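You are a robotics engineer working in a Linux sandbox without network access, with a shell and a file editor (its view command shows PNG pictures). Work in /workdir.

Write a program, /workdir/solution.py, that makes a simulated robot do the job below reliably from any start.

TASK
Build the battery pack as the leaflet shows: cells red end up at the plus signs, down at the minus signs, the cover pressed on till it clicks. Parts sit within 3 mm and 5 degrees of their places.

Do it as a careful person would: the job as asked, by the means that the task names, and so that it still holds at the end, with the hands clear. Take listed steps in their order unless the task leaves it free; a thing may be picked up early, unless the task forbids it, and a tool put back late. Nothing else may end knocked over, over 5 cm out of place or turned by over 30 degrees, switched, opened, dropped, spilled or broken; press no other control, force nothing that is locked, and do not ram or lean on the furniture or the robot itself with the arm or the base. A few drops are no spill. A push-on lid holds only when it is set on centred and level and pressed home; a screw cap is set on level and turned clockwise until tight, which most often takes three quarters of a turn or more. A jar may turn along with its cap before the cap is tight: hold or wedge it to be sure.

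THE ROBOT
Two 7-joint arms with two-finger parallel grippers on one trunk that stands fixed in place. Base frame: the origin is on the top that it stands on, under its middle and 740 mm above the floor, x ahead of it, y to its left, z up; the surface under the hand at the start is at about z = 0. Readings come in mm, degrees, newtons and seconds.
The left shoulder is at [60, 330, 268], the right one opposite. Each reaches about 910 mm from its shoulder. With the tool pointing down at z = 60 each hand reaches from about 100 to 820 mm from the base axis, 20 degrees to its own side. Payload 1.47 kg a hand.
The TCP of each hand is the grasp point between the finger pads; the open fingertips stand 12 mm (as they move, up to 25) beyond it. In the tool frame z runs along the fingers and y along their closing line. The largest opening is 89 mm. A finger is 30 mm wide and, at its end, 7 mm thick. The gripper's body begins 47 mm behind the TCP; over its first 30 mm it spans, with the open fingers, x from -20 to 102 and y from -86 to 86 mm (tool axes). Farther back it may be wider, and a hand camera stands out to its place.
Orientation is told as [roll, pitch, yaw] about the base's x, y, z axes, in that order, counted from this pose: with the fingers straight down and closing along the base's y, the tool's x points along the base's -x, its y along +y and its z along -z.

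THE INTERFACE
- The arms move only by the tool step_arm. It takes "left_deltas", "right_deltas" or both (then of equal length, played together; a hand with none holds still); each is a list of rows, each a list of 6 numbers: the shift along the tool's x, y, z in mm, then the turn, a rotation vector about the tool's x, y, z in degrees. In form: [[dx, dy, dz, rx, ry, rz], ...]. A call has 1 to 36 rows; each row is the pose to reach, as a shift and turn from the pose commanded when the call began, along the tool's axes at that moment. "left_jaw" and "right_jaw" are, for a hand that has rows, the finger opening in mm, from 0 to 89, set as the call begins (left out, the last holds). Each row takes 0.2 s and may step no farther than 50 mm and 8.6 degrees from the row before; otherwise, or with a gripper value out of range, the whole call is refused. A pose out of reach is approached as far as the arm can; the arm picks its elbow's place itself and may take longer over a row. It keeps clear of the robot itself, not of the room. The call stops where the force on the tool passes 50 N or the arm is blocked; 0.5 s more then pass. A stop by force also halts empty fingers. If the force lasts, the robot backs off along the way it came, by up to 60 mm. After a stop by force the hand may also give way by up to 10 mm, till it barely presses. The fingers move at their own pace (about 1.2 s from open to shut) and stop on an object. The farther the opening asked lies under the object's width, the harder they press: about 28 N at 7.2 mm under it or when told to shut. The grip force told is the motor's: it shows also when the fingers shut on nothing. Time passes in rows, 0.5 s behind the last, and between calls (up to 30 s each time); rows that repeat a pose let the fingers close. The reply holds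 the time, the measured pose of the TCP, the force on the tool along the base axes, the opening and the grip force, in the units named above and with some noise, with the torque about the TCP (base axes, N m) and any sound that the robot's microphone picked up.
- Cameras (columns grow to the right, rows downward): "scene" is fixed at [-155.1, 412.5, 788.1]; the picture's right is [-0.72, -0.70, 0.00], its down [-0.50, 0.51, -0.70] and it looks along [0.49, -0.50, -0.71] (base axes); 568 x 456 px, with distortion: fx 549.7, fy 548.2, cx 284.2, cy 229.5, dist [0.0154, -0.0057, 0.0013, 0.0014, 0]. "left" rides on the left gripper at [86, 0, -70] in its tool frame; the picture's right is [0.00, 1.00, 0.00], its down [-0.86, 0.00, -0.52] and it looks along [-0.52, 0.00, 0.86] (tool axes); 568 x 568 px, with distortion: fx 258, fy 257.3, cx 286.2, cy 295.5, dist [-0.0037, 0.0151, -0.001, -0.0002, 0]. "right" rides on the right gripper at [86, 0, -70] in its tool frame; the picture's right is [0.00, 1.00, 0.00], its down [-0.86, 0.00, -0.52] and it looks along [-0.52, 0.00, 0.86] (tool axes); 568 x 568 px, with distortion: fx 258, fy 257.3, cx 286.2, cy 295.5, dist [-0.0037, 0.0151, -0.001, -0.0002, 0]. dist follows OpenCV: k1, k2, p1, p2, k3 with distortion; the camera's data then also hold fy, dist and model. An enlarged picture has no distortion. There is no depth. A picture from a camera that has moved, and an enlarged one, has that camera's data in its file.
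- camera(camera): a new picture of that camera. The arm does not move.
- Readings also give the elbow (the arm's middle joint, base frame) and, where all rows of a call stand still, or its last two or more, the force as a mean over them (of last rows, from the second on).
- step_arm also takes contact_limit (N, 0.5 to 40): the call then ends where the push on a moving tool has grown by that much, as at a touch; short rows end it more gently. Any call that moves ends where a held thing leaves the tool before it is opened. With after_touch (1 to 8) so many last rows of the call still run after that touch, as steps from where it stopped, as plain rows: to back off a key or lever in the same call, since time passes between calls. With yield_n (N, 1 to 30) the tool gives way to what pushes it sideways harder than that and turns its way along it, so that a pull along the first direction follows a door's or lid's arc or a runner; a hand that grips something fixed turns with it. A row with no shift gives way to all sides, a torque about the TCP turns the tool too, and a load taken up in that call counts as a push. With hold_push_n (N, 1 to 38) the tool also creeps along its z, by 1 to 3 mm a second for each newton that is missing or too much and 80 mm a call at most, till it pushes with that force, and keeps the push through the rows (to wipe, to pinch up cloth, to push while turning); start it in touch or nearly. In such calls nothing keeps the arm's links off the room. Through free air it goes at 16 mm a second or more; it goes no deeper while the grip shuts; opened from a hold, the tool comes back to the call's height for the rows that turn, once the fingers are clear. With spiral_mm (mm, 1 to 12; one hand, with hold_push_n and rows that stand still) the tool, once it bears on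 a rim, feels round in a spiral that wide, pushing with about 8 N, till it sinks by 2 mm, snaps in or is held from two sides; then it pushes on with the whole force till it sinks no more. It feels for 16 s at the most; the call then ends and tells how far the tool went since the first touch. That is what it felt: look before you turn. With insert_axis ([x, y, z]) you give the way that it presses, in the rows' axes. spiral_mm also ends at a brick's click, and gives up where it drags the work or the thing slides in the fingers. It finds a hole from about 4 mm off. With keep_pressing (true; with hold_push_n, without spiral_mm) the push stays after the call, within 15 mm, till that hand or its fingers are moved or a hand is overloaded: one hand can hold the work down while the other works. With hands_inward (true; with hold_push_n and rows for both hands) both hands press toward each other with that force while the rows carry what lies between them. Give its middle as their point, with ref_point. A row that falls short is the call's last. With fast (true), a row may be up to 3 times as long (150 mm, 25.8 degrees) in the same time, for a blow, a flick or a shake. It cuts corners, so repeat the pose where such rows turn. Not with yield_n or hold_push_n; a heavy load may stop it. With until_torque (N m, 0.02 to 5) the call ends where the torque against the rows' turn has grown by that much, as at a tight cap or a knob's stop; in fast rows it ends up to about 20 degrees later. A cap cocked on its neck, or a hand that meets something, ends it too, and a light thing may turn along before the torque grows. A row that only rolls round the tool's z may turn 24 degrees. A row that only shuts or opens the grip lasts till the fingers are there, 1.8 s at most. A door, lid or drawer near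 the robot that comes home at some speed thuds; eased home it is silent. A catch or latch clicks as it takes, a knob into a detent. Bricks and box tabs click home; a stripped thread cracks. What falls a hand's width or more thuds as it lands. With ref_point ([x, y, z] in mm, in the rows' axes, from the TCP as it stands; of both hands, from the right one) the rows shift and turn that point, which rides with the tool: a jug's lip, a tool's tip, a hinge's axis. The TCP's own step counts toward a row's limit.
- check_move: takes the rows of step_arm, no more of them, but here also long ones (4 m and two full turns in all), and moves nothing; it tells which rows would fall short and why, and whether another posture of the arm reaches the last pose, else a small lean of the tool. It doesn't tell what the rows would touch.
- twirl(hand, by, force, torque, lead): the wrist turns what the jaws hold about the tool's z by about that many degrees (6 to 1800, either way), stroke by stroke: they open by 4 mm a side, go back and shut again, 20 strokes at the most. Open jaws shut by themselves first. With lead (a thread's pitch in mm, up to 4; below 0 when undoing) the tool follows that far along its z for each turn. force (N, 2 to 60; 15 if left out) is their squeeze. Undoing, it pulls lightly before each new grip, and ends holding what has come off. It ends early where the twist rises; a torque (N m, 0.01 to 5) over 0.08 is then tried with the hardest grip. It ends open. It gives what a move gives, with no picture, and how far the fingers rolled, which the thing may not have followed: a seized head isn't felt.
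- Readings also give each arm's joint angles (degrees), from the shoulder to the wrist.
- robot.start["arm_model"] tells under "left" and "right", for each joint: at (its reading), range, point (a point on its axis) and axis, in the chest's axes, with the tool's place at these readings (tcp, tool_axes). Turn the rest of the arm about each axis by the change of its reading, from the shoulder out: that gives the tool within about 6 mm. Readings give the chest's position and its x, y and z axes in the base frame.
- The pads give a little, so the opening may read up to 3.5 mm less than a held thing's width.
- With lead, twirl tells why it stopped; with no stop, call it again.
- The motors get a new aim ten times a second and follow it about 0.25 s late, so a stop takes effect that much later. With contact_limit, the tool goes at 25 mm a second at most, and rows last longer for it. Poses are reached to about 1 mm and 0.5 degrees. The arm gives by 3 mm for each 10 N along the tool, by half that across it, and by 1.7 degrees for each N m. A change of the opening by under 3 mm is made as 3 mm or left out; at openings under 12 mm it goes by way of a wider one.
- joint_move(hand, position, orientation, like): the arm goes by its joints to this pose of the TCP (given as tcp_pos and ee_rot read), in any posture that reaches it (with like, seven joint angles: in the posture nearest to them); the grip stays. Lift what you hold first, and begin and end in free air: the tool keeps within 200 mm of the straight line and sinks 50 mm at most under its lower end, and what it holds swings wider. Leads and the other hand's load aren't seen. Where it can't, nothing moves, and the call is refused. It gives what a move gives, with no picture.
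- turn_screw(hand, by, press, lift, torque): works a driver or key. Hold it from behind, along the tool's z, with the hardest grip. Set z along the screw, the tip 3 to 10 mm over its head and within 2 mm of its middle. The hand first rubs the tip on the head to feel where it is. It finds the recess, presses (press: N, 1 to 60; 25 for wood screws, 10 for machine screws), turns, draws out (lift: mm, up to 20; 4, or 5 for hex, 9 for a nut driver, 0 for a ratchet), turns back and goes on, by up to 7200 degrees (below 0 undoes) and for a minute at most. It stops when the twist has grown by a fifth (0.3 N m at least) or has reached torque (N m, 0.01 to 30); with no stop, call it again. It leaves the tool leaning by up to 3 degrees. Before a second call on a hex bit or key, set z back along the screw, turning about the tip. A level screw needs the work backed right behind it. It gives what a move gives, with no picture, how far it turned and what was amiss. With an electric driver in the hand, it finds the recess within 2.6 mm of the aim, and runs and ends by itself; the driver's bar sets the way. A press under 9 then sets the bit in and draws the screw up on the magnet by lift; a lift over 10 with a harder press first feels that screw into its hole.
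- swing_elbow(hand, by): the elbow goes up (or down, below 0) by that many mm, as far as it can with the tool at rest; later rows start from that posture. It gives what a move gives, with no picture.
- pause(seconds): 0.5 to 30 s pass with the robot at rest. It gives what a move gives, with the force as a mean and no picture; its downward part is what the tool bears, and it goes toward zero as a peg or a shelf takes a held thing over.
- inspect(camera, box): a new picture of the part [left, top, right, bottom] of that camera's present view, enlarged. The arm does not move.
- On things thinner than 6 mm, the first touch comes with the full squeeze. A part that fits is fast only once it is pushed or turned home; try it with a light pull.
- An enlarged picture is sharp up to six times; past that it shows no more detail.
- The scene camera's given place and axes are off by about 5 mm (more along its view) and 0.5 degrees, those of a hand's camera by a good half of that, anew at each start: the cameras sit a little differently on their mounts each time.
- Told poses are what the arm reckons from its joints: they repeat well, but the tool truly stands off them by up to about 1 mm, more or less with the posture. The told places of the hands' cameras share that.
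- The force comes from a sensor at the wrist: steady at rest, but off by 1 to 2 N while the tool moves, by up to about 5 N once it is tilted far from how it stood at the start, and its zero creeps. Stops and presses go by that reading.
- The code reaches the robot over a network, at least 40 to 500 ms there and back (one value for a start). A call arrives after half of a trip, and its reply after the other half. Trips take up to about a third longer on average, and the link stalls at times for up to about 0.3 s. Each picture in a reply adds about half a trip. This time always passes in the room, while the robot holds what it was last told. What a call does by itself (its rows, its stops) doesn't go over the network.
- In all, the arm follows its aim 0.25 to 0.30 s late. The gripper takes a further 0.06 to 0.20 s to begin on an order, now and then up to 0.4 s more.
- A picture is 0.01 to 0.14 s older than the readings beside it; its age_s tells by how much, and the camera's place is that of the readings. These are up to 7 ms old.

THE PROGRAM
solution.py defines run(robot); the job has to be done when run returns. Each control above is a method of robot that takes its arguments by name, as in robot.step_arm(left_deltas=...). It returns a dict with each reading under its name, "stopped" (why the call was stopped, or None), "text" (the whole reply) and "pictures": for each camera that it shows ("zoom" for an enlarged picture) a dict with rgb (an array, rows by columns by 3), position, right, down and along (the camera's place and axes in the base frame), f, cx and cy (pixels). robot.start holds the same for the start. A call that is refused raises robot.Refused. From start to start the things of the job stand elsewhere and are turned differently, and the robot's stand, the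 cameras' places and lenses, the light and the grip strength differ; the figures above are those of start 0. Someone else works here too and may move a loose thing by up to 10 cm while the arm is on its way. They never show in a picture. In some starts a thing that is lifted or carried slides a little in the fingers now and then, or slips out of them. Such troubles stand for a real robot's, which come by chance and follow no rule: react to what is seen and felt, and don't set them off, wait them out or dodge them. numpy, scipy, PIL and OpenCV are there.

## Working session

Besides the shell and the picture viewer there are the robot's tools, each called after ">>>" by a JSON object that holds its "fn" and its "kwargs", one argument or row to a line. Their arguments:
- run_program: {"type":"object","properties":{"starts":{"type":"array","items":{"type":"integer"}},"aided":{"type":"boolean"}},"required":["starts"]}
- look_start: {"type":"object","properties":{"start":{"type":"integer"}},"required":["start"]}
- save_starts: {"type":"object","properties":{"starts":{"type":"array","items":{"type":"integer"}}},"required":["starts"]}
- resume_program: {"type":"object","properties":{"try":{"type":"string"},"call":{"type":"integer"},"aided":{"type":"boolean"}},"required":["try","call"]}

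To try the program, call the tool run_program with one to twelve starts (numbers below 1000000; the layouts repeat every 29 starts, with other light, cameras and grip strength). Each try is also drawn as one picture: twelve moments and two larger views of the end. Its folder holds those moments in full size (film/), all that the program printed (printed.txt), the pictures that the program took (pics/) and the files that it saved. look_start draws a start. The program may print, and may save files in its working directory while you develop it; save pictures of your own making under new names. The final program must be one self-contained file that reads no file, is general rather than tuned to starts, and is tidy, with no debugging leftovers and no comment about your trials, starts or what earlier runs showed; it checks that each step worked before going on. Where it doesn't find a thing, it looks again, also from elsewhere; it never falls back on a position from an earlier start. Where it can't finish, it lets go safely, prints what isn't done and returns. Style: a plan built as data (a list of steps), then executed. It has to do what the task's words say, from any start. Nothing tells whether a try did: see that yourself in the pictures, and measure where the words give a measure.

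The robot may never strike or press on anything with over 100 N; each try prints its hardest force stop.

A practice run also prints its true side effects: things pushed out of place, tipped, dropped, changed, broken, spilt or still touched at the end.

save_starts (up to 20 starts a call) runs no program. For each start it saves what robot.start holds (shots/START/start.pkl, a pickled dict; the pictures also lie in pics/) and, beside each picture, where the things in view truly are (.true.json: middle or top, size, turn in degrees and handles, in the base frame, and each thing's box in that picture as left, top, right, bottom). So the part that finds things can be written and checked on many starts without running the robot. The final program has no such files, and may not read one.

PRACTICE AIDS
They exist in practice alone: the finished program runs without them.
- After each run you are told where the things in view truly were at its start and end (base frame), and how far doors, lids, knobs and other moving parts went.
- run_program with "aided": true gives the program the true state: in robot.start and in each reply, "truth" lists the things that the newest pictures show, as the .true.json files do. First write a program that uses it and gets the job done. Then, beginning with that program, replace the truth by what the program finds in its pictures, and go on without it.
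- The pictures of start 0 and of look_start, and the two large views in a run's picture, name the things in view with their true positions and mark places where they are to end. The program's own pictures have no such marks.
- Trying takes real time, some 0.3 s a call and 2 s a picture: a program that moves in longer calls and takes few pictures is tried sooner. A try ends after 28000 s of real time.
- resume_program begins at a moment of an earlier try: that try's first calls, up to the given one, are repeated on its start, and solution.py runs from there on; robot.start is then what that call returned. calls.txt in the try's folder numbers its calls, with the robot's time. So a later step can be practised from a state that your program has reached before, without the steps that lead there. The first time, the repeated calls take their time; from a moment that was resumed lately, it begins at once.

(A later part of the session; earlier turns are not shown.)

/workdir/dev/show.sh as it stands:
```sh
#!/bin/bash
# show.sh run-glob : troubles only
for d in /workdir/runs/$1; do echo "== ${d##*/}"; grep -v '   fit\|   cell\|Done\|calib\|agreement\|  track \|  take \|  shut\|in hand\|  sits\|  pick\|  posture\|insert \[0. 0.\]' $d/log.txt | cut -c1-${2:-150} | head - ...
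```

>>> {"fn": "run_program", "kwargs": {
  "starts": [3,9,14,7,28,15,18,19,22,4,5,6]
}}

```text
start 3: the program ran to its end; ended at 422 s after 240 calls; force stops 0; side effects: none; picture: runs/015_start3/film.png
truly, at the start (base frame, mm): green cell middle [214.0, 290.0, 33.0], turned 28.0 degrees; green cell middle [270.0, 235.0, 44.0], turned -90.0 degrees; green cell middle [206.0, 186.0, 33.0], turned -69.0 degrees; green cell middle [320.0, 310.0, 44.0], turned -90.0 degrees; green cell middle [320.0, 260.0, 44.0], turned -90.0 degrees; green cell middle [320.0, 210.0, 44.0], turned -90.0 degrees; green cell middle [314.0, 87.0, 16.0], turned -1.0 degrees; green cell middle [401.0, 276.0, 42.0], turned 122.0 degrees; green cell middle [370.0, 235.0, 44.0], turned -90.0 degrees; green cell middle [415.0, 159.0, 42.0], turned 125.0 degrees; blue circuit board middle [443.0, 235.0, 37.0], turned -90.0 degrees; white cell spacer middle [352.0, -336.0, 22.0], turned -88.0 degrees; yellow contact plate middle [430.0, -333.0, 19.0], turned -88.0 degrees; red pack cover middle [246.0, -330.0, 26.0], turned 116.0 degrees; battery leaflet middle [599.0, -155.0, 133.0], turned -93.0 degrees; cell housing middle [349.0, -50.0, 53.0], turned -90.0 degrees
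truly, at the end (base frame, mm): green cell middle [351.0, -92.0, 51.0], turned 9.0 degrees; green cell middle [330.0, -29.0, 51.0], turned -90.0 degrees; green cell middle [351.0, -49.0, 51.0], turned -70.0 degrees; green cell middle [351.0, -28.0, 51.0], turned -90.0 degrees; green cell middle [330.0, -8.0, 51.0], turned -91.0 degrees; green cell middle [331.0, -70.0, 51.0], turned -89.0 degrees; green cell middle [330.0, -92.0, 51.0], turned -169.0 degrees; green cell middle [351.0, -7.0, 51.0], turned 137.0 degrees; green cell middle [352.0, -70.0, 51.0], turned -83.0 degrees; green cell middle [330.0, -49.0, 51.0], turned 122.0 degrees; blue circuit board middle [366.0, -49.0, 55.0], turned -90.0 degrees; red pack cover middle [345.0, -49.0, 79.0], turned 91.0 degrees; cell board middle [350.0, 235.0, 15.0], turned -90.0 degrees; pack parts board middle [336.0, -336.0, 9.0], turned -88.0 degrees; orange t-shirt middle [455.0, -564.0, 35.0], its own corners (two of the hem, then the upper outer ends) [[460.0, -483.0, 2.0], [478.0, -559.0, 1.0], [357.0, -580.0, 1.0], [528.0, -503.0, 3.0]], the middle of its top edge [403.0, -655.0, 2.0], 17% lying open; battery leaflet middle [599.0, -155.0, 133.0], turned -93.0 degrees
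[239 419s] Done: cover pressed on.

start 9: the program ran to its end; ended at 488 s after 283 calls; force stops 0; side effects: pressed on wallx- with the arm or base; picture: runs/015_start9/film.png
truly, at the start (base frame, mm): green cell middle [270.0, 235.0, 44.0], turned -90.0 degrees; green cell middle [270.0, 185.0, 44.0], turned -90.0 degrees; green cell middle [320.0, 310.0, 44.0], turned -90.0 degrees; green cell middle [320.0, 260.0, 44.0], turned -90.0 degrees; green cell middle [320.0, 210.0, 44.0], turned -90.0 degrees; green cell middle [320.0, 160.0, 44.0], turned -90.0 degrees; green cell middle [370.0, 285.0, 44.0], turned -90.0 degrees; green cell middle [370.0, 235.0, 44.0], turned -90.0 degrees; green cell middle [370.0, 185.0, 44.0], turned -90.0 degrees; blue circuit board middle [443.0, 235.0, 37.0], turned -90.0 degrees; white cell spacer middle [374.0, -336.0, 22.0], turned -88.0 degrees; yellow contact plate middle [452.0, -334.0, 19.0], turned -88.0 degrees; red pack cover middle [256.0, -311.0, 26.0], turned -94.0 degrees; battery leaflet middle [606.0, -20.0, 133.0], turned -89.0 degrees; cell housing middle [349.0, -50.0, 53.0], turned -90.0 degrees; pack jig middle [345.0, -50.0, 16.0], turned -90.0 degrees
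truly, at the end (base frame, mm): green cell middle [351.0, -71.0, 51.0], turned -94.0 degrees; green cell middle [330.0, -50.0, 51.0], turned -91.0 degrees; green cell middle [330.0, -29.0, 51.0], turned -94.0 degrees; green cell middle [352.0, -50.0, 51.0], turned -82.0 degrees; green cell middle [330.0, -71.0, 51.0], turned -88.0 degrees; green cell middle [331.0, -8.0, 51.0], turned -89.0 degrees; green cell middle [352.0, -8.0, 51.0], turned -90.0 degrees; green cell middle [352.0, -29.0, 51.0], turned -89.0 degrees; green cell middle [352.0, -92.0, 51.0], turned -102.0 degrees; blue circuit board middle [367.0, -50.0, 55.0], turned -90.0 degrees; red pack cover middle [345.0, -50.0, 79.0], turned -90.0 degrees; cell board middle [350.0, 235.0, 15.0], turned -90.0 degrees; pack parts board middle [358.0, -337.0, 9.0], turned -88.0 degrees; orange t-shirt middle [455.0, -564.0, 35.0], its own corners (two of the hem, then the upper outer ends) [[460.0, -483.0, 2.0], [478.0, -559.0, 1.0], [357.0, -580.0, 1.0], [528.0, -503.0, 3.0]], the middle of its top edge [403.0, -655.0, 2.0], 17% lying open; cell housing middle [349.0, -50.0, 53.0], turned -90.0 degrees; pack jig middle [345.0, -50.0, 16.0], turned -90.0 degrees
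[282 485s] Done: cover pressed on.

start 14: the program ran to its end; ended at 633 s after 303 calls; force stops 0; side effects: none; picture: runs/015_start14/film.png
truly, at the start (base frame, mm): green cell middle [220.0, 435.0, 44.0], turned -90.0 degrees; green cell middle [220.0, 385.0, 44.0], turned -90.0 degrees; green cell middle [154.0, 341.0, 33.0], turned -67.0 degrees; green cell middle [270.0, 460.0, 44.0], turned -90.0 degrees; green cell middle [270.0, 410.0, 44.0], turned -90.0 degrees; green cell middle [270.0, 360.0, 44.0], turned -90.0 degrees; green cell middle [298.0, 240.0, 16.0], turned -176.0 degrees; green cell middle [320.0, 435.0, 44.0], turned -90.0 degrees; green cell middle [320.0, 385.0, 44.0], turned -90.0 degrees; green cell middle [320.0, 335.0, 44.0], turned -90.0 degrees; blue circuit board middle [393.0, 385.0, 37.0], turned -90.0 degrees; white cell spacer middle [282.0, -183.0, 22.0], turned -94.0 degrees; yellow contact plate middle [360.0, -188.0, 19.0], turned -94.0 degrees; red pack cover middle [193.0, -136.0, 26.0], turned -91.0 degrees; orange t-shirt middle [405.0, -414.0, 35.0], its own corners (two of the hem, then the upper outer ends) [[410.0, -333.0, 2.0], [428.0, -409.0, 1.0], [307.0, -430.0, 1.0], [478.0, -353.0, 3.0]], the middle of its top edge [352.0, -506.0, 2.0], 17% lying open; pack parts board middle [267.0, -182.0, 9.0], turned -94.0 degrees
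truly, at the end (base frame, mm): green cell middle [281.0, 100.0, 51.0], turned -90.0 degrees; green cell middle [302.0, 79.0, 51.0], turned -81.0 degrees; green cell middle [281.0, 80.0, 51.0], turned 159.0 degrees; green cell middle [280.0, 122.0, 51.0], turned -86.0 degrees; green cell middle [301.0, 143.0, 51.0], turned -90.0 degrees; green cell middle [301.0, 121.0, 51.0], turned -90.0 degrees; green cell middle [301.0, 59.0, 51.0], turned -20.0 degrees; green cell middle [301.0, 100.0, 51.0], turned -90.0 degrees; green cell middle [280.0, 59.0, 51.0], turned 179.0 degrees; green cell middle [280.0, 142.0, 51.0], turned -90.0 degrees; blue circuit board middle [316.0, 101.0, 55.0], turned -90.0 degrees; red pack cover middle [295.0, 100.0, 79.0], turned -90.0 degrees; cell board middle [300.0, 385.0, 15.0], turned -90.0 degrees; pack parts board middle [266.0, -182.0, 9.0], turned -94.0 degrees; orange t-shirt middle [405.0, -414.0, 35.0], its own corners (two of the hem, then the upper outer ends) [[410.0, -333.0, 2.0], [428.0, -409.0, 1.0], [307.0, -430.0, 1.0], [478.0, -353.0, 3.0]], the middle of its top edge [352.0, -506.0, 2.0], 17% lying open; cell housing middle [299.0, 100.0, 53.0], turned -90.0 degrees
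[302 628s] Done: cover pressed on.

start 7: the program ran to its end; ended at 409 s after 254 calls; force stops 0; side effects: none; picture: runs/015_start7/film.png
truly, at the start (base frame, mm): green cell middle [193.0, 398.0, 9.0], turned 93.0 degrees; green cell middle [283.0, 335.0, 44.0], turned -91.0 degrees; green cell middle [283.0, 285.0, 44.0], turned -91.0 degrees; green cell middle [335.0, 409.0, 44.0], turned -91.0 degrees; green cell middle [334.0, 359.0, 44.0], turned -91.0 degrees; green cell middle [333.0, 309.0, 44.0], turned -91.0 degrees; green cell middle [355.0, 187.0, 16.0], turned 169.0 degrees; green cell middle [384.0, 383.0, 44.0], turned -91.0 degrees; green cell middle [383.0, 333.0, 44.0], turned -91.0 degrees; green cell middle [433.0, 258.0, 42.0], turned 16.0 degrees; blue circuit board middle [456.0, 332.0, 37.0], turned -91.0 degrees; white cell spacer middle [369.0, -236.0, 22.0], turned -87.0 degrees; yellow contact plate middle [447.0, -233.0, 19.0], turned -87.0 degrees; red pack cover middle [247.0, -164.0, 26.0], turned 46.0 degrees; battery leaflet middle [606.0, -6.0, 133.0], turned -90.0 degrees; cell housing middle [349.0, 50.0, 53.0], turned -90.0 degrees
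truly, at the end (base frame, mm): green cell middle [330.0, 8.0, 51.0], turned -108.0 degrees; green cell middle [330.0, 71.0, 51.0], turned -93.0 degrees; green cell middle [351.0, 50.0, 51.0], turned -88.0 degrees; green cell middle [351.0, 72.0, 51.0], turned -91.0 degrees; green cell middle [330.0, 51.0, 51.0], turned -89.0 degrees; green cell middle [330.0, 30.0, 51.0], turned -90.0 degrees; green cell middle [351.0, 8.0, 51.0], turned -49.0 degrees; green cell middle [330.0, 92.0, 51.0], turned -92.0 degrees; green cell middle [351.0, 29.0, 51.0], turned -94.0 degrees; green cell middle [351.0, 92.0, 51.0], turned 30.0 degrees; blue circuit board middle [365.0, 50.0, 55.0], turned -90.0 degrees; red pack cover middle [344.0, 50.0, 79.0], turned 90.0 degrees; cell board middle [363.0, 334.0, 15.0], turned -91.0 degrees; pack parts board middle [353.0, -237.0, 9.0], turned -87.0 degrees; orange t-shirt middle [455.0, -464.0, 35.0], its own corners (two of the hem, then the upper outer ends) [[460.0, -383.0, 2.0], [478.0, -459.0, 1.0], [357.0, -480.0, 1.0], [528.0, -403.0, 3.0]], the middle of its top edge [403.0, -555.0, 2.0], 17% lying open; cell housing middle [348.0, 50.0, 53.0], turned -90.0 degrees
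[253 406s] Done: cover pressed on.

start 28: the program ran to its end; ended at 438 s after 249 calls; force stops 0; side effects: none; picture: runs/015_start28/film.png
truly, at the start (base frame, mm): green cell middle [168.0, 189.0, 9.0], turned 87.0 degrees; green cell middle [249.0, 138.0, 44.0], turned -92.0 degrees; green cell middle [247.0, 88.0, 44.0], turned -92.0 degrees; green cell middle [301.0, 211.0, 44.0], turned -92.0 degrees; green cell middle [299.0, 161.0, 44.0], turned -92.0 degrees; green cell middle [298.0, 111.0, 44.0], turned -92.0 degrees; green cell middle [297.0, 61.0, 44.0], turned -92.0 degrees; green cell middle [350.0, 185.0, 44.0], turned -92.0 degrees; green cell middle [349.0, 135.0, 44.0], turned -92.0 degrees; green cell middle [347.0, 85.0, 44.0], turned -92.0 degrees; blue circuit board middle [422.0, 133.0, 37.0], turned -92.0 degrees; white cell spacer middle [343.0, -436.0, 22.0], turned -93.0 degrees; yellow contact plate middle [421.0, -440.0, 19.0], turned -93.0 degrees; red pack cover middle [255.0, -432.0, 26.0], turned -93.0 degrees; cell housing middle [349.0, -150.0, 53.0], turned -90.0 degrees; battery leaflet middle [599.0, -111.0, 133.0], turned -92.0 degrees
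truly, at the end (base frame, mm): green cell middle [331.0, -128.0, 51.0], turned -93.0 degrees; green cell middle [331.0, -149.0, 51.0], turned -92.0 degrees; green cell middle [352.0, -128.0, 51.0], turned -92.0 degrees; green cell middle [352.0, -149.0, 51.0], turned -91.0 degrees; green cell middle [352.0, -170.0, 51.0], turned -92.0 degrees; green cell middle [352.0, -191.0, 51.0], turned -93.0 degrees; green cell middle [352.0, -107.0, 51.0], turned -92.0 degrees; green cell middle [331.0, -170.0, 51.0], turned -93.0 degrees; green cell middle [331.0, -107.0, 51.0], turned -92.0 degrees; blue circuit board middle [366.0, -149.0, 55.0], turned -90.0 degrees; red pack cover middle [345.0, -149.0, 79.0], turned -90.0 degrees; cell board middle [329.0, 135.0, 15.0], turned -92.0 degrees; pack parts board middle [327.0, -436.0, 9.0], turned -93.0 degrees; orange t-shirt middle [455.0, -664.0, 35.0], its own corners (two of the hem, then the upper outer ends) [[460.0, -583.0, 2.0], [478.0, -659.0, 1.0], [357.0, -680.0, 1.0], [528.0, -603.0, 3.0]], the middle of its top edge [403.0, -755.0, 2.0], 17% lying open; cell housing middle [349.0, -149.0, 53.0], turned -90.0 degrees; pack jig middle [345.0, -150.0, 16.0], turned -90.0 degrees
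[248 434s] Done: cover pressed on.

start 15: the program ran to its end; ended at 467 s after 238 calls; force stops 0; side effects: none; picture: runs/015_start15/film.png
truly, at the start (base frame, mm): green cell middle [249.0, 276.0, 44.0], turned -85.0 degrees; green cell middle [254.0, 226.0, 44.0], turned -85.0 degrees; green cell middle [176.0, 139.0, 9.0], turned 93.0 degrees; green cell middle [296.0, 305.0, 44.0], turned -85.0 degrees; green cell middle [301.0, 256.0, 44.0], turned -85.0 degrees; green cell middle [306.0, 206.0, 44.0], turned -85.0 degrees; green cell middle [339.0, 119.0, 33.0], turned 57.0 degrees; green cell middle [349.0, 285.0, 44.0], turned -85.0 degrees; green cell middle [353.0, 236.0, 44.0], turned -85.0 degrees; green cell middle [358.0, 186.0, 44.0], turned -85.0 degrees; blue circuit board middle [426.0, 242.0, 37.0], turned -85.0 degrees; white cell spacer middle [370.0, -342.0, 22.0], turned -90.0 degrees; yellow contact plate middle [448.0, -341.0, 19.0], turned -90.0 degrees; red pack cover middle [282.0, -342.0, 26.0], turned -90.0 degrees; cell housing middle [349.0, -50.0, 53.0], turned -90.0 degrees; pack jig middle [345.0, -50.0, 16.0], turned -90.0 degrees
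truly, at the end (base frame, mm): green cell middle [352.0, -91.0, 51.0], turned -98.0 degrees; green cell middle [352.0, -28.0, 51.0], turned -77.0 degrees; green cell middle [331.0, -91.0, 51.0], turned -148.0 degrees; green cell middle [352.0, -71.0, 51.0], turned -76.0 degrees; green cell middle [331.0, -50.0, 51.0], turned -77.0 degrees; green cell middle [331.0, -70.0, 51.0], turned -78.0 degrees; green cell middle [331.0, -7.0, 51.0], turned 41.0 degrees; green cell middle [352.0, -7.0, 51.0], turned -84.0 degrees; green cell middle [331.0, -29.0, 51.0], turned -77.0 degrees; green cell middle [352.0, -50.0, 51.0], turned -84.0 degrees; blue circuit board middle [367.0, -49.0, 55.0], turned -90.0 degrees; red pack cover middle [346.0, -49.0, 79.0], turned -90.0 degrees; cell board middle [333.0, 234.0, 15.0], turned -85.0 degrees; pack parts board middle [354.0, -342.0, 9.0], turned -90.0 degrees; orange t-shirt middle [455.0, -564.0, 35.0], its own corners (two of the hem, then the upper outer ends) [[460.0, -483.0, 2.0], [478.0, -559.0, 1.0], [357.0, -580.0, 1.0], [528.0, -503.0, 3.0]], the middle of its top edge [403.0, -655.0, 2.0], 17% lying open; cell housing middle [350.0, -49.0, 53.0], turned -90.0 degrees
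[237 463s] Done: cover pressed on.

start 18: the program ran to its end; ended at 435 s after 246 calls; force stops 0; side effects: none; picture: runs/015_start18/film.png
truly, at the start (base frame, mm): green cell middle [270.0, 185.0, 44.0], turned -90.0 degrees; green cell middle [270.0, 135.0, 44.0], turned -90.0 degrees; green cell middle [236.0, 86.0, 42.0], turned -148.0 degrees; green cell middle [320.0, 210.0, 44.0], turned -90.0 degrees; green cell middle [320.0, 160.0, 44.0], turned -90.0 degrees; green cell middle [320.0, 110.0, 44.0], turned -90.0 degrees; green cell middle [307.0, -10.0, 16.0], turned 19.0 degrees; green cell middle [370.0, 185.0, 44.0], turned -90.0 degrees; green cell middle [370.0, 135.0, 44.0], turned -90.0 degrees; green cell middle [443.0, 59.0, 42.0], turned -135.0 degrees; blue circuit board middle [443.0, 135.0, 37.0], turned -90.0 degrees; white cell spacer middle [342.0, -436.0, 22.0], turned -93.0 degrees; yellow contact plate middle [420.0, -440.0, 19.0], turned -93.0 degrees; red pack cover middle [254.0, -431.0, 26.0], turned -93.0 degrees; cell housing middle [349.0, -150.0, 53.0], turned -90.0 degrees; pack jig middle [345.0, -150.0, 16.0], turned -90.0 degrees
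truly, at the end (base frame, mm): green cell middle [352.0, -108.0, 51.0], turned -90.0 degrees; green cell middle [331.0, -171.0, 51.0], turned -89.0 degrees; green cell middle [331.0, -149.0, 51.0], turned -145.0 degrees; green cell middle [352.0, -171.0, 51.0], turned -90.0 degrees; green cell middle [331.0, -108.0, 51.0], turned -90.0 degrees; green cell middle [352.0, -129.0, 51.0], turned -91.0 degrees; green cell middle [331.0, -191.0, 51.0], turned -149.0 degrees; green cell middle [351.0, -149.0, 51.0], turned -90.0 degrees; green cell middle [331.0, -129.0, 51.0], turned -90.0 degrees; green cell middle [352.0, -191.0, 51.0], turned -134.0 degrees; blue circuit board middle [366.0, -149.0, 55.0], turned -90.0 degrees; red pack cover middle [345.0, -149.0, 79.0], turned -90.0 degrees; cell board middle [350.0, 135.0, 15.0], turned -90.0 degrees; pack parts board middle [326.0, -435.0, 9.0], turned -93.0 degrees; orange t-shirt middle [455.0, -664.0, 35.0], its own corners (two of the hem, then the upper outer ends) [[460.0, -583.0, 2.0], [478.0, -659.0, 1.0], [357.0, -680.0, 1.0], [528.0, -603.0, 3.0]], the middle of its top edge [403.0, -755.0, 2.0], 17% lying open; cell housing middle [349.0, -149.0, 53.0], turned -90.0 degrees
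[245 432s] Done: cover pressed on.

start 19: the program ran to its end; ended at 1078 s after 685 calls; force stops 0; side effects: none; picture: runs/015_start19/film.png
truly, at the start (base frame, mm): green cell middle [217.0, 180.0, 42.0], turned -66.0 degrees; green cell middle [258.0, 134.0, 44.0], turned -89.0 degrees; green cell middle [259.0, 84.0, 44.0], turned -89.0 degrees; green cell middle [307.0, 210.0, 44.0], turned -89.0 degrees; green cell middle [308.0, 160.0, 44.0], turned -89.0 degrees; green cell middle [309.0, 110.0, 44.0], turned -89.0 degrees; green cell middle [294.0, -3.0, 9.0], turned -3.0 degrees; green cell middle [357.0, 186.0, 44.0], turned -89.0 degrees; green cell middle [358.0, 136.0, 44.0], turned -89.0 degrees; green cell middle [359.0, 86.0, 44.0], turned -89.0 degrees; blue circuit board middle [431.0, 138.0, 37.0], turned -89.0 degrees; white cell spacer middle [375.0, -428.0, 22.0], turned -93.0 degrees; yellow contact plate middle [453.0, -432.0, 19.0], turned -93.0 degrees; red pack cover middle [287.0, -517.0, 26.0], turned -106.0 degrees; cell housing middle [349.0, -150.0, 53.0], turned -90.0 degrees; battery leaflet middle [604.0, -101.0, 133.0], turned -90.0 degrees
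truly, at the end (base frame, mm): green cell middle [351.0, -191.0, 51.0], turned -65.0 degrees; green cell middle [330.0, -128.0, 51.0], turned -89.0 degrees; green cell middle [330.0, -149.0, 51.0], turned -88.0 degrees; green cell middle [331.0, -170.0, 51.0], turned -86.0 degrees; green cell middle [331.0, -107.0, 51.0], turned -89.0 degrees; green cell middle [351.0, -170.0, 51.0], turned -90.0 degrees; green cell middle [330.0, -191.0, 51.0], turned -1.0 degrees; green cell middle [352.0, -107.0, 51.0], turned -85.0 degrees; green cell middle [352.0, -128.0, 51.0], turned -88.0 degrees; green cell middle [352.0, -149.0, 51.0], turned -89.0 degrees; blue circuit board middle [366.0, -149.0, 55.0], turned -90.0 degrees; white cell spacer middle [354.0, -224.0, 60.0], turned -94.0 degrees; yellow contact plate middle [453.0, -432.0, 19.0], turned -93.0 degrees; red pack cover middle [287.0, -517.0, 26.0], turned -106.0 degrees; orange t-shirt middle [455.0, -664.0, 35.0], its own corners (two of the hem, then the upper outer ends) [[460.0, -583.0, 2.0], [478.0, -659.0, 1.0], [357.0, -680.0, 1.0], [528.0, -603.0, 3.0]], the middle of its top edge [403.0, -755.0, 2.0], 17% lying open; pack parts board middle [359.0, -427.0, 9.0], turned -93.0 degrees
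[684 1078s] Stopped: the spacer is not in its place after 9 tries. Not done: spacer over the cells;

start 22: the program ran to its end; ended at 429 s after 245 calls; force stops 0; side effects: none; picture: runs/015_start22/film.png
truly, at the start (base frame, mm): green cell middle [270.0, 185.0, 44.0], turned -90.0 degrees; green cell middle [270.0, 135.0, 44.0], turned -90.0 degrees; green cell middle [233.0, 80.0, 42.0], turned -114.0 degrees; green cell middle [320.0, 210.0, 44.0], turned -90.0 degrees; green cell middle [320.0, 160.0, 44.0], turned -90.0 degrees; green cell middle [320.0, 110.0, 44.0], turned -90.0 degrees; green cell middle [337.0, -2.0, 9.0], turned -179.0 degrees; green cell middle [471.0, 159.0, 42.0], turned 164.0 degrees; green cell middle [370.0, 135.0, 44.0], turned -90.0 degrees; green cell middle [429.0, -17.0, 9.0], turned -154.0 degrees; blue circuit board middle [443.0, 135.0, 37.0], turned -90.0 degrees; white cell spacer middle [371.0, -430.0, 22.0], turned -95.0 degrees; yellow contact plate middle [448.0, -437.0, 19.0], turned -95.0 degrees; red pack cover middle [283.0, -422.0, 26.0], turned -95.0 degrees; cell housing middle [349.0, -150.0, 53.0], turned -90.0 degrees; pack jig middle [345.0, -150.0, 16.0], turned -90.0 degrees
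truly, at the end (base frame, mm): green cell middle [352.0, -107.0, 51.0], turned -90.0 degrees; green cell middle [352.0, -129.0, 51.0], turned -90.0 degrees; green cell middle [352.0, -149.0, 51.0], turned -113.0 degrees; green cell middle [352.0, -170.0, 51.0], turned -86.0 degrees; green cell middle [331.0, -108.0, 51.0], turned -89.0 degrees; green cell middle [331.0, -170.0, 51.0], turned -90.0 degrees; green cell middle [331.0, -191.0, 51.0], turned -34.0 degrees; green cell middle [331.0, -150.0, 51.0], turned 170.0 degrees; green cell middle [331.0, -129.0, 51.0], turned -89.0 degrees; green cell middle [352.0, -191.0, 51.0], turned -154.0 degrees; blue circuit board middle [367.0, -150.0, 55.0], turned -90.0 degrees; red pack cover middle [345.0, -149.0, 79.0], turned -90.0 degrees; cell board middle [350.0, 135.0, 15.0], turned -90.0 degrees; pack parts board middle [355.0, -428.0, 9.0], turned -95.0 degrees; orange t-shirt middle [455.0, -664.0, 35.0], its own corners (two of the hem, then the upper outer ends) [[460.0, -583.0, 2.0], [478.0, -659.0, 1.0], [357.0, -680.0, 1.0], [528.0, -603.0, 3.0]], the middle of its top edge [403.0, -755.0, 2.0], 17% lying open; cell housing middle [349.0, -149.0, 53.0], turned -90.0 degrees
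[244 426s] Done: cover pressed on.

start 4: the program ran to its end; ended at 377 s after 231 calls; force stops 0; side effects: none; picture: runs/015_start4/film.png
truly, at the start (base frame, mm): green cell middle [202.0, 390.0, 33.0], turned -161.0 degrees; green cell middle [270.0, 335.0, 44.0], turned -90.0 degrees; green cell middle [198.0, 282.0, 33.0], turned 12.0 degrees; green cell middle [320.0, 410.0, 44.0], turned -90.0 degrees; green cell middle [320.0, 360.0, 44.0], turned -90.0 degrees; green cell middle [320.0, 310.0, 44.0], turned -90.0 degrees; green cell middle [320.0, 260.0, 44.0], turned -90.0 degrees; green cell middle [370.0, 385.0, 44.0], turned -90.0 degrees; green cell middle [370.0, 335.0, 44.0], turned -90.0 degrees; green cell middle [370.0, 285.0, 44.0], turned -90.0 degrees; blue circuit board middle [443.0, 335.0, 37.0], turned -90.0 degrees; white cell spacer middle [359.0, -222.0, 22.0], turned -97.0 degrees; yellow contact plate middle [437.0, -232.0, 19.0], turned -97.0 degrees; red pack cover middle [265.0, -179.0, 26.0], turned -85.0 degrees; cell housing middle [349.0, 50.0, 53.0], turned -90.0 degrees; battery leaflet middle [603.0, 50.0, 133.0], turned -90.0 degrees
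truly, at the end (base frame, mm): green cell middle [352.0, 71.0, 51.0], turned -89.0 degrees; green cell middle [331.0, 71.0, 51.0], turned -90.0 degrees; green cell middle [352.0, 50.0, 51.0], turned -89.0 degrees; green cell middle [331.0, 29.0, 51.0], turned -90.0 degrees; green cell middle [331.0, 50.0, 51.0], turned -89.0 degrees; green cell middle [331.0, 92.0, 51.0], turned -89.0 degrees; green cell middle [352.0, 29.0, 51.0], turned -91.0 degrees; green cell middle [352.0, 92.0, 51.0], turned -75.0 degrees; blue circuit board middle [367.0, 50.0, 55.0], turned -90.0 degrees; red pack cover middle [345.0, 50.0, 79.0], turned -90.0 degrees; cell board middle [350.0, 335.0, 15.0], turned -90.0 degrees; pack parts board middle [344.0, -220.0, 9.0], turned -97.0 degrees; orange t-shirt middle [455.0, -464.0, 35.0], its own corners (two of the hem, then the upper outer ends) [[460.0, -383.0, 2.0], [478.0, -459.0, 1.0], [357.0, -480.0, 1.0], [528.0, -403.0, 3.0]], the middle of its top edge [402.0, -556.0, 2.0], 17% lying open; cell housing middle [349.0, 50.0, 53.0], turned -90.0 degrees; pack jig middle [345.0, 50.0, 16.0], turned -90.0 degrees
[230 373s] Done: cover pressed on.

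start 5: the program ran to its end; ended at 415 s after 234 calls; force stops 0; side effects: none; picture: runs/015_start5/film.png
truly, at the start (base frame, mm): green cell middle [276.0, 386.0, 44.0], turned -87.0 degrees; green cell middle [279.0, 336.0, 44.0], turned -87.0 degrees; green cell middle [201.0, 282.0, 33.0], turned -89.0 degrees; green cell middle [325.0, 414.0, 44.0], turned -87.0 degrees; green cell middle [328.0, 364.0, 44.0], turned -87.0 degrees; green cell middle [330.0, 314.0, 44.0], turned -87.0 degrees; green cell middle [332.0, 264.0, 44.0], turned -87.0 degrees; green cell middle [376.0, 391.0, 44.0], turned -87.0 degrees; green cell middle [379.0, 341.0, 44.0], turned -87.0 degrees; green cell middle [426.0, 262.0, 42.0], turned -178.0 degrees; blue circuit board middle [452.0, 344.0, 37.0], turned -87.0 degrees; white cell spacer middle [343.0, -256.0, 22.0], turned -90.0 degrees; yellow contact plate middle [421.0, -256.0, 19.0], turned -90.0 degrees; red pack cover middle [234.0, -189.0, 26.0], turned -53.0 degrees; cell housing middle [349.0, 50.0, 53.0], turned -90.0 degrees; cell board middle [359.0, 340.0, 15.0], turned -87.0 degrees
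truly, at the end (base frame, mm): green cell middle [330.0, 93.0, 51.0], turned -85.0 degrees; green cell middle [330.0, 71.0, 51.0], turned -81.0 degrees; green cell middle [330.0, 8.0, 51.0], turned -85.0 degrees; green cell middle [352.0, 29.0, 51.0], turned -82.0 degrees; green cell middle [330.0, 51.0, 51.0], turned -86.0 degrees; green cell middle [351.0, 71.0, 51.0], turned -79.0 degrees; green cell middle [351.0, 50.0, 51.0], turned -87.0 degrees; green cell middle [351.0, 93.0, 51.0], turned -85.0 degrees; green cell middle [330.0, 30.0, 51.0], turned -85.0 degrees; green cell middle [351.0, 8.0, 51.0], turned -178.0 degrees; blue circuit board middle [365.0, 50.0, 55.0], turned -90.0 degrees; red pack cover middle [344.0, 50.0, 79.0], turned -90.0 degrees; cell board middle [359.0, 340.0, 15.0], turned -87.0 degrees; pack parts board middle [327.0, -256.0, 9.0], turned -90.0 degrees; orange t-shirt middle [455.0, -464.0, 35.0], its own corners (two of the hem, then the upper outer ends) [[460.0, -383.0, 2.0], [478.0, -459.0, 1.0], [357.0, -480.0, 1.0], [528.0, -403.0, 3.0]], the middle of its top edge [403.0, -555.0, 2.0], 17% lying open; cell housing middle [348.0, 50.0, 53.0], turned -90.0 degrees
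[233 412s] Done: cover pressed on.

start 6: the program ran to its end; ended at 376 s after 232 calls; force stops 0; side effects: none; picture: runs/015_start6/film.png
truly, at the start (base frame, mm): green cell middle [212.0, 238.0, 33.0], turned -164.0 degrees; green cell middle [270.0, 185.0, 44.0], turned -90.0 degrees; green cell middle [234.0, 134.0, 42.0], turned 7.0 degrees; green cell middle [320.0, 260.0, 44.0], turned -90.0 degrees; green cell middle [320.0, 210.0, 44.0], turned -90.0 degrees; green cell middle [320.0, 160.0, 44.0], turned -90.0 degrees; green cell middle [320.0, 110.0, 44.0], turned -90.0 degrees; green cell middle [370.0, 235.0, 44.0], turned -90.0 degrees; green cell middle [370.0, 185.0, 44.0], turned -90.0 degrees; green cell middle [370.0, 135.0, 44.0], turned -90.0 degrees; blue circuit board middle [443.0, 185.0, 37.0], turned -90.0 degrees; white cell spacer middle [369.0, -381.0, 22.0], turned -92.0 degrees; yellow contact plate middle [447.0, -384.0, 19.0], turned -92.0 degrees; red pack cover middle [275.0, -320.0, 26.0], turned 69.0 degrees; cell housing middle [349.0, -100.0, 53.0], turned -90.0 degrees; pack jig middle [345.0, -100.0, 16.0], turned -90.0 degrees
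truly, at the end (base frame, mm): green cell middle [330.0, -142.0, 51.0], turned -171.0 degrees; green cell middle [330.0, -79.0, 51.0], turned -91.0 degrees; green cell middle [351.0, -142.0, 51.0], turned 8.0 degrees; green cell middle [351.0, -79.0, 51.0], turned -82.0 degrees; green cell middle [351.0, -57.0, 51.0], turned -75.0 degrees; green cell middle [351.0, -121.0, 51.0], turned -90.0 degrees; green cell middle [330.0, -58.0, 51.0], turned -105.0 degrees; green cell middle [351.0, -100.0, 51.0], turned -90.0 degrees; green cell middle [330.0, -121.0, 51.0], turned -93.0 degrees; green cell middle [330.0, -100.0, 51.0], turned -90.0 degrees; blue circuit board middle [365.0, -99.0, 55.0], turned -90.0 degrees; yellow contact plate middle [340.0, -100.0, 85.0], turned -90.0 degrees; red pack cover middle [345.0, -100.0, 79.0], turned 90.0 degrees; cell board middle [350.0, 185.0, 15.0], turned -90.0 degrees; pack parts board middle [353.0, -380.0, 9.0], turned -92.0 degrees; orange t-shirt middle [455.0, -614.0, 35.0], its own corners (two of the hem, then the upper outer ends) [[460.0, -533.0, 2.0], [478.0, -609.0, 1.0], [357.0, -630.0, 1.0], [528.0, -553.0, 3.0]], the middle of its top edge [402.0, -706.0, 2.0], 17% lying open
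[231 373s] Done: cover pressed on.
```

```bash
cd /workdir/dev && ./show.sh '015*' 150 12; cat ../runs/015_start9/printed.txt | tail -5
```

```text
== 015_start14
[23 51s] survey [269.99 364.41  62.  ]
[84 174s]   handover 90.0 0.0 38.0 0.0 | 105.0 -10.0 -37.0 0.0
[111 243s]   handover 180.0 45.0 0.0 0.0 | 270.0 0.0 44.0 0.0
[126 274s]   handover 90.0 0.0 -45.0 0.0 | 90.0 0.0 43.0 0.0
[199 425s]   handover -90.0 -0.0 -60.0 -0.0 | 269.0 -1.0 59.0 -0.0
[215 460s]   handover 90.0 0.0 -45.0 -0.0 | 90.0 -0.0 46.0 -0.0
[253 534s] survey [ 269.24 -165.1    61.7 ]
[289 606s]   ! None stopped in row 6 (right hand): the arm was blocked (forearm on something outside); the commanded pose is now the measured one
[289 606s] Trying again: the right arm was stopped in row 6 (right hand): the arm was blocked (forearm on something outside); the commanded pose is no
[297 620s]   ! snap None
[297 620s]   press 26 [295.5  99.6  92.5] [ -4.9 -13.5  26.7]
[302 628s] Done: cover pressed on.
== 015_start15
[23 44s] survey [318.5  215.28  62.01]
[101 201s]   handover 90.0 0.0 45.0 0.0 | 195.0 -43.0 11.0 -0.0
[193 376s] survey [ 319.09 -314.14   62.27]
[232 456s]   ! snap None
[232 456s]   press 26 [345.3 -47.2  91.6] [ -9.3 -11.1  23.5]
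[237 463s] Done: cover pressed on.
== 015_start18
[23 40s] survey [320.94 115.52  62.  ]
[99 176s]   handover 90.0 -0.0 41.0 -0.0 | 105.0 -11.0 -40.0 -0.0
[201 351s] survey [ 320.64 -414.01   62.28]
[240 425s]   ! snap None
[240 425s]   press 26 [ 346.  -149.8   93.7] [-12.3  -5.4  25.9]
[245 432s] Done: cover pressed on.
== 015_start19
[23 38s] survey [319.7  116.04  62.  ]
[99 169s]   handover 90.0 0.0 49.0 0.0 | -15.0 47.0 13.0 0.0
[110 197s] REFUSED joint_move it found no way there; nothing moved
[206 349s] survey [ 319.71 -413.3    61.92]
[212 365s]   ! None stopped in row 10 (right hand): the held thing left the tool; the commanded pose is now the measured one
[213 366s] Trying again: the spacer is not between the fingers.
[227 388s] survey [ 343.9 -234.3  134.7]
[233 397s] survey [ 319.71 -413.3    61.92]
[239 408s] survey [ 319.71 -168.3    61.92]
[245 417s] survey [319.71 116.7   61.92]
[251 426s] survey [ 154.71 -248.3    61.92]
[258 436s] survey [154.71  -8.3   61.92]
[684 1078s] Stopped: the spacer is not in its place after 9 tries. Not done: spa
== 015_start22
[23 39s] survey [320.73 114.08  62.  ]
[82 146s]   handover 90.0 -0.0 45.0 0.0 | 195.0 -43.0 12.0 0.0
[106 191s]   handover 90.0 -0.0 49.0 0.0 | 195.0 -47.0 13.0 -0.0
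[200 348s] survey [ 321.58 -415.6    61.88]
[239 419s]   ! snap None
[239 419s]   press 26 [ 346.  -149.7   93.7] [-13.7  -4.2  25.7]
[244 426s] Done: cover pressed on.
== 015_start28
[23 41s] survey [319.48 115.29  62.  ]
[90 156s] Trying again: the cell does not sit still in the fingers.
[111 190s]   handover 90.0 0.0 52.0 -0.0 | 180.0 -52.0 -0.0 -0.0
[204 353s] survey [ 319.7  -414.05   62.26]
[243 427s]   ! snap None
[243 427s]   press 26 [ 346.  -148.2   94. ] [-10.9  -5.7  26.1]
[248 434s] Done: cover pressed on.
== 015_start3
[23 40s] survey [321.25 216.2   62.01]
[97 174s]   handover 90.0 0.0 38.0 -0.0 | 105.0 -10.0 -37.0 0.0
[193 337s] survey [ 320.34 -312.68   61.32]
[234 411s]   ! snap None
[234 411s]   press 26 [345.  -52.1  94.7] [ -8.7 -11.1  24.1]
[239 419s] Done: cover pressed on.
== 015_start4
[23 40s] survey [319.52 315.9   61.99]
[182 296s] survey [ 319.8  -213.48   61.88]
[225 367s]   ! snap None
[225 367s]   press 26 [345.8  51.   93.3] [-9.4 -9.4 26.6]
[230 373s] Done: cover pressed on.
== 015_start5
[23 44s] survey [319.49 315.35  62.  ]
[177 315s] survey [ 318.42 -214.43   61.8 ]
[228 404s]   ! snap None
[228 404s]   press 26 [344.9  52.1  93.4] [ -7.4 -10.9  26.7]
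[233 412s] Done: cover pressed on.
== 015_start6
[23 38s] survey [320.82 165.87  61.98]
[187 302s] survey [ 320.07 -364.02   62.3 ]
[226 367s]   ! snap None
[226 367s]   press 26 [ 344.6 -100.2   93.5] [-7.7 -7.6 27.7]
[231 373s] Done: cover pressed on.
== 015_start7
[23 39s] survey [320.82 315.17  62.  ]
[84 138s]   handover 90.0 0.0 37.0 -0.0 | 105.0 -10.0 -36.0 0.0
[114 192s]   handover 270.0 0.0 -53.0 -0.0 | 180.0 -53.0 0.0 0.0
[209 336s] survey [ 319.7  -214.34   61.88]
[248 400s]   ! snap None
[248 400s]   press 26 [344.8  49.9  93.7] [ -7.3 -14.4  26.8]
[253 406s] Done: cover pressed on.
== 015_start9
[23 41s] survey [319.85 215.33  62.01]
[163 275s]   insert [1. 0.] [ 0.14 -1.63 15.51] rel 15.1 [-1.  -2.4  0.6]
[202 337s] survey [ 319.64 -314.14   61.5 ]
[222 375s]   ! None stopped in row 4 (right hand): the held thing left the tool; the commanded pose is now the measured one
[223 376s] Trying again: the contact plate is not between the fingers.
[229 383s] survey [ 448.2 -320.1  133.2]
[249 422s]   ! None stopped in row 4 (right hand): the arm was blocked (forearm on something outside); the commanded pose is now the measured one
[249 422s] Trying again: the right arm was stopped in row 4 (right hand): the arm was blocked (forearm on something outside); the commanded pose is no
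[250 424s]   ! None stopped in row 4 (right hand): the arm was blocked (forearm on something outside); the commanded pose is now the measured one
[250 424s] Trying again: the right arm was stopped in row 4 (right hand): the arm was blocked (forearm on something outside); the commanded pose is no
[251 427s]   ! None stopped in row 4 (right hand): the arm was blocked (forearm on something outside); the commanded pose is now the measured one
[251 427s] Trying again: the right arm was stopped in row 4 (right hand): the arm was blocked (forearm on something outside); the commanded pose is no
[282 485s] Done: cover pressed on.
[282 485s] Done: cover pressed on.
```

```bash
cd /workdir/dev && cat call.py; python3 call.py 015_start9 246 256 | cut -c1-260; grep -n '^\[2[2-6]' ../runs/015_start9/log.txt | grep -v '   fit\|   cell' | cut -c1-200 | tail -32
```

```text
import pickle,sys,glob,numpy as np
np.set_printoptions(precision=1,suppress=True,linewidth=170)
L=pickle.load(open(glob.glob('/workdir/runs/'+sys.argv[1])[0]+'/log.pkl','rb'))
for i in range(int(sys.argv[2]),int(sys.argv[-1])+1):
    n,k,r=L[i]
    if n=='inspect': print(i,'inspect',k['camera']); continue
    h=k.get('hand') or ('left' if 'left_deltas' in k else 'right')
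    rows=k.get(h+'_deltas',[[]])
    print(i,h[0],len(rows),np.array(rows[-1]),{a:b for a,b in k.items() if 'deltas' not in a and n=='step_arm'},r[h+'_tcp_pos'],r[h+'_ee_rot'],'F',r[h+'_contact_force'],'w',r[h+'_grip_width'],np.round(r[h+'_joint angles']).astype(int),' | '.join(r['text'].split('chest axes')[1].split('\n')[1:]).replace('the force on the tool changed by as much as was asked; the commanded pose now lies on the row\'s line, as far along as the tool got','touch')[:260])
246 r 10 [ 0.5  0.4 36.6 -1.7  0.8  0.3] {'contact_limit': 5} [256.2, -311.5, 40.0] [-0.1, -7.6, -93.2] F [0.1, 0.1, 0.1] w 74.2 [ 61 -60 -69 176 -71  68 -28] 
247 r 1 [0. 0. 0. 0. 0. 0.] {'right_jaw': 0.0} [256.0, -311.5, 40.9] [0.0, -7.6, -93.2] F [0.3, 0.3, 0.2] w 58.1 [ 61 -60 -69 176 -71  68 -28] 
248 r 6 [ -2.9  -0.  -21.8   0.    0.   -0. ] {'contact_limit': 12} [255.7, -311.9, 62.7] [0.0, -7.6, -93.2] F [0.5, 0.3, -0.6] w 58.1 [ 59 -65 -62 175 -65  73 -31] 
249 r 6 [ -14.2   -0.  -107.2    0.     0.     0. ] {} [256.0, -310.5, 117.2] [0.6, -6.9, -93.5] F [0.6, 1.0, -0.5] w 58.1 [ 58 -72 -49 172 -51  83 -34] hardest press of base, trunk or arm so far: 117 N | stops so far: 1 | stopped in row 4 (right hand): the ar
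250 r 5 [ -6.5   0.2 -54.    0.    0.    0. ] {} [257.4, -311.5, 142.5] [0.9, -6.2, -94.1] F [1.3, 0.3, -0.2] w 58.1 [ 58 -74 -44 169 -46  86 -35] hardest press of base, trunk or arm so far: 117 N | stops so far: 2 | stopped in row 4 (right hand): the arm was 
251 r 4 [ -5.4   0.8 -50.    0.    0.    0. ] {} [257.8, -313.0, 173.6] [1.1, -5.5, -94.8] F [0.4, 0.5, -0.6] w 58.1 [ 58 -75 -38 166 -41  90 -36] hardest press of base, trunk or arm so far: 125 N | stops so far: 3 | stopped in row 4 (right hand): the arm was 
252 r 3 [ -1.9   0.4 -19.9   0.    0.    0. ] {} [258.1, -312.4, 193.3] [1.1, -5.2, -94.6] F [0.4, 0.1, -0.6] w 58.1 [ 59 -74 -36 163 -38  92 -36] hardest press of base, trunk or arm so far: 125 N | stops so far: 3
253 r 1 [0. 0. 0. 0. 0. 0.] {} [258.0, -312.3, 193.2] [1.1, -5.2, -94.6] F [0.4, 0.2, -0.7] w 58.1 [ 59 -74 -36 163 -38  92 -36] hardest press of base, trunk or arm so far: 125 N | stops so far: 3
254 r 1 [] {} [257.9, -313.1, 193.6] [1.0, -5.3, -94.5] F [0.1, 0.2, -0.6] w 58.1 [ -26  -69   31  165   24   80 -103] hardest press of base, trunk or arm so far: 125 N | stops so far: 3
255 r 12 [306.9 -77.5 -26.9   5.5  -2.6  40.2] {} [205.6, -0.4, 189.8] [0.1, -7.6, -135.2] F [0.5, -0.1, -0.6] w 58.1 [-27 -65  68 130  54  96 -26] hardest press of base, trunk or arm so far: 125 N | stops so far: 3
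256 r 4 [11.4 -0.4 87.   0.   0.  -0.1] {} [205.3, -0.1, 102.2] [0.2, -7.6, -135.2] F [0.3, 0.0, -0.5] w 58.1 [-26 -60  82 137  60  80 -26] hardest press of base, trunk or arm so far: 125 N | stops so far: 3
10:[23 41s] survey [319.85 215.33  62.01]
58:[23 41s]   pick 0 left [370.05 285.03  45.34] tool [370.05 285.03  91.14] 90.0 -0.0 -0.0 0.0 open 34.0
59:[25 51s]   take 0.76 [-0.3  -0.81 -0.38 -0.58  0.01  0.  ]
187:[220 372s]   shut 36.0 27.8 [0.5 0.1 0. ]
188:[222 375s]   ! None stopped in row 4 (right hand): the held thing left the tool; the commanded pose is now the measured one
189:[223 376s] Trying again: the contact plate is not between the fingers.
190:[229 383s] survey [ 448.2 -320.1  133.2]
203:[229 383s]   pick 0 right [ 450.23 -333.99   19.29] tool [ 450.22 -333.98   40.37] 269.0 0.0 -0.0 -0.0 open 52.0
204:[231 389s]   take 0.98 [-0.24 -0.37  0.25 -0.06 -0.15  0.06]
205:[233 393s]   shut 36.0 27.4 [ 0.3  0.  -0.1]
206:[236 398s]   track 0.68 [ 0.16  0.27 -0.02  0.    0.    0.33]
207:[238 400s]   in hand 0.89 [-0.32 -0.42  0.08  0.02 -0.53  0.11]
208:[239 403s]   insert [0. 0.] [ 0.14 -0.26  2.99] rel 2.8 [ 0.5  0.1 -0.3]
209:[243 407s]   sits 0.9 [ 0.27  0.11  0.29 -0.37  0.21 -0.16]
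210:[243 407s] Done: contact plate on the pins.
211:[243 407s]   pick 11 right [ 254.28 -312.52   23.58] tool [ 254.78 -311.99   39.58] 267.0 -2.0 -8.0 0.0 open 74.0
212:[243 407s]   posture right -11 -> -8 [ -8. -27.  50. 141.  23.  59. -19.] None
213:[245 411s]   take 1.0 [-0.93  0.9   1.13  1.68  0.15 -0.  ]
214:[247 418s]   shut 58.1 27.1 [0.3 0.3 0.2]
215:[248 419s]   posture right -195 -> 33 [ 59. -65. -62. 175. -65.  73. -31.] [ -2. -60.  15. 169.   6.  71. -83.]
216:[249 422s]   ! None stopped in row 4 (right hand): the arm was blocked (forearm on something outside); the commanded pose is now the measured one
217:[249 422s] Trying again: the right arm was stopped in row 4 (right hand): the arm was blocked (forearm on something outside); the commanded pose is now the measured one.
218:[249 422s]   posture right -195 -> 32 [ 58. -72. -49. 172. -51.  83. -34.] [ -3. -60.  15. 169.   6.  71. -84.]
219:[250 424s]   ! None stopped in row 4 (right hand): the arm was blocked (forearm on something outside); the commanded pose is now the measured one
220:[250 424s] Trying again: the right arm was stopped in row 4 (right hand): the arm was blocked (forearm on something outside); the commanded pose is now the measured one.
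221:[251 427s]   ! None stopped in row 4 (right hand): the arm was blocked (forearm on something outside); the commanded pose is now the measured one
222:[251 427s] Trying again: the right arm was stopped in row 4 (right hand): the arm was blocked (forearm on something outside); the commanded pose is now the measured one.
223:[252 428s]   posture right -189 -> -10 [ 59. -74. -36. 163. -38.  92. -36.] [ -25.  -69.   30.  165.   23.   80. -102.]
224:[266 454s] survey [204.32   0.     0.  ]
231:[266 454s]   pick 5 left [204.63   2.51  15.53] tool [204.62   2.5   31.4 ] 45.0 0.0 -0.0 -0.0 open 74.0
232:[268 459s]   take 0.96 [-0.18  1.73  0.44 -0.1   0.81 -0.51]
```

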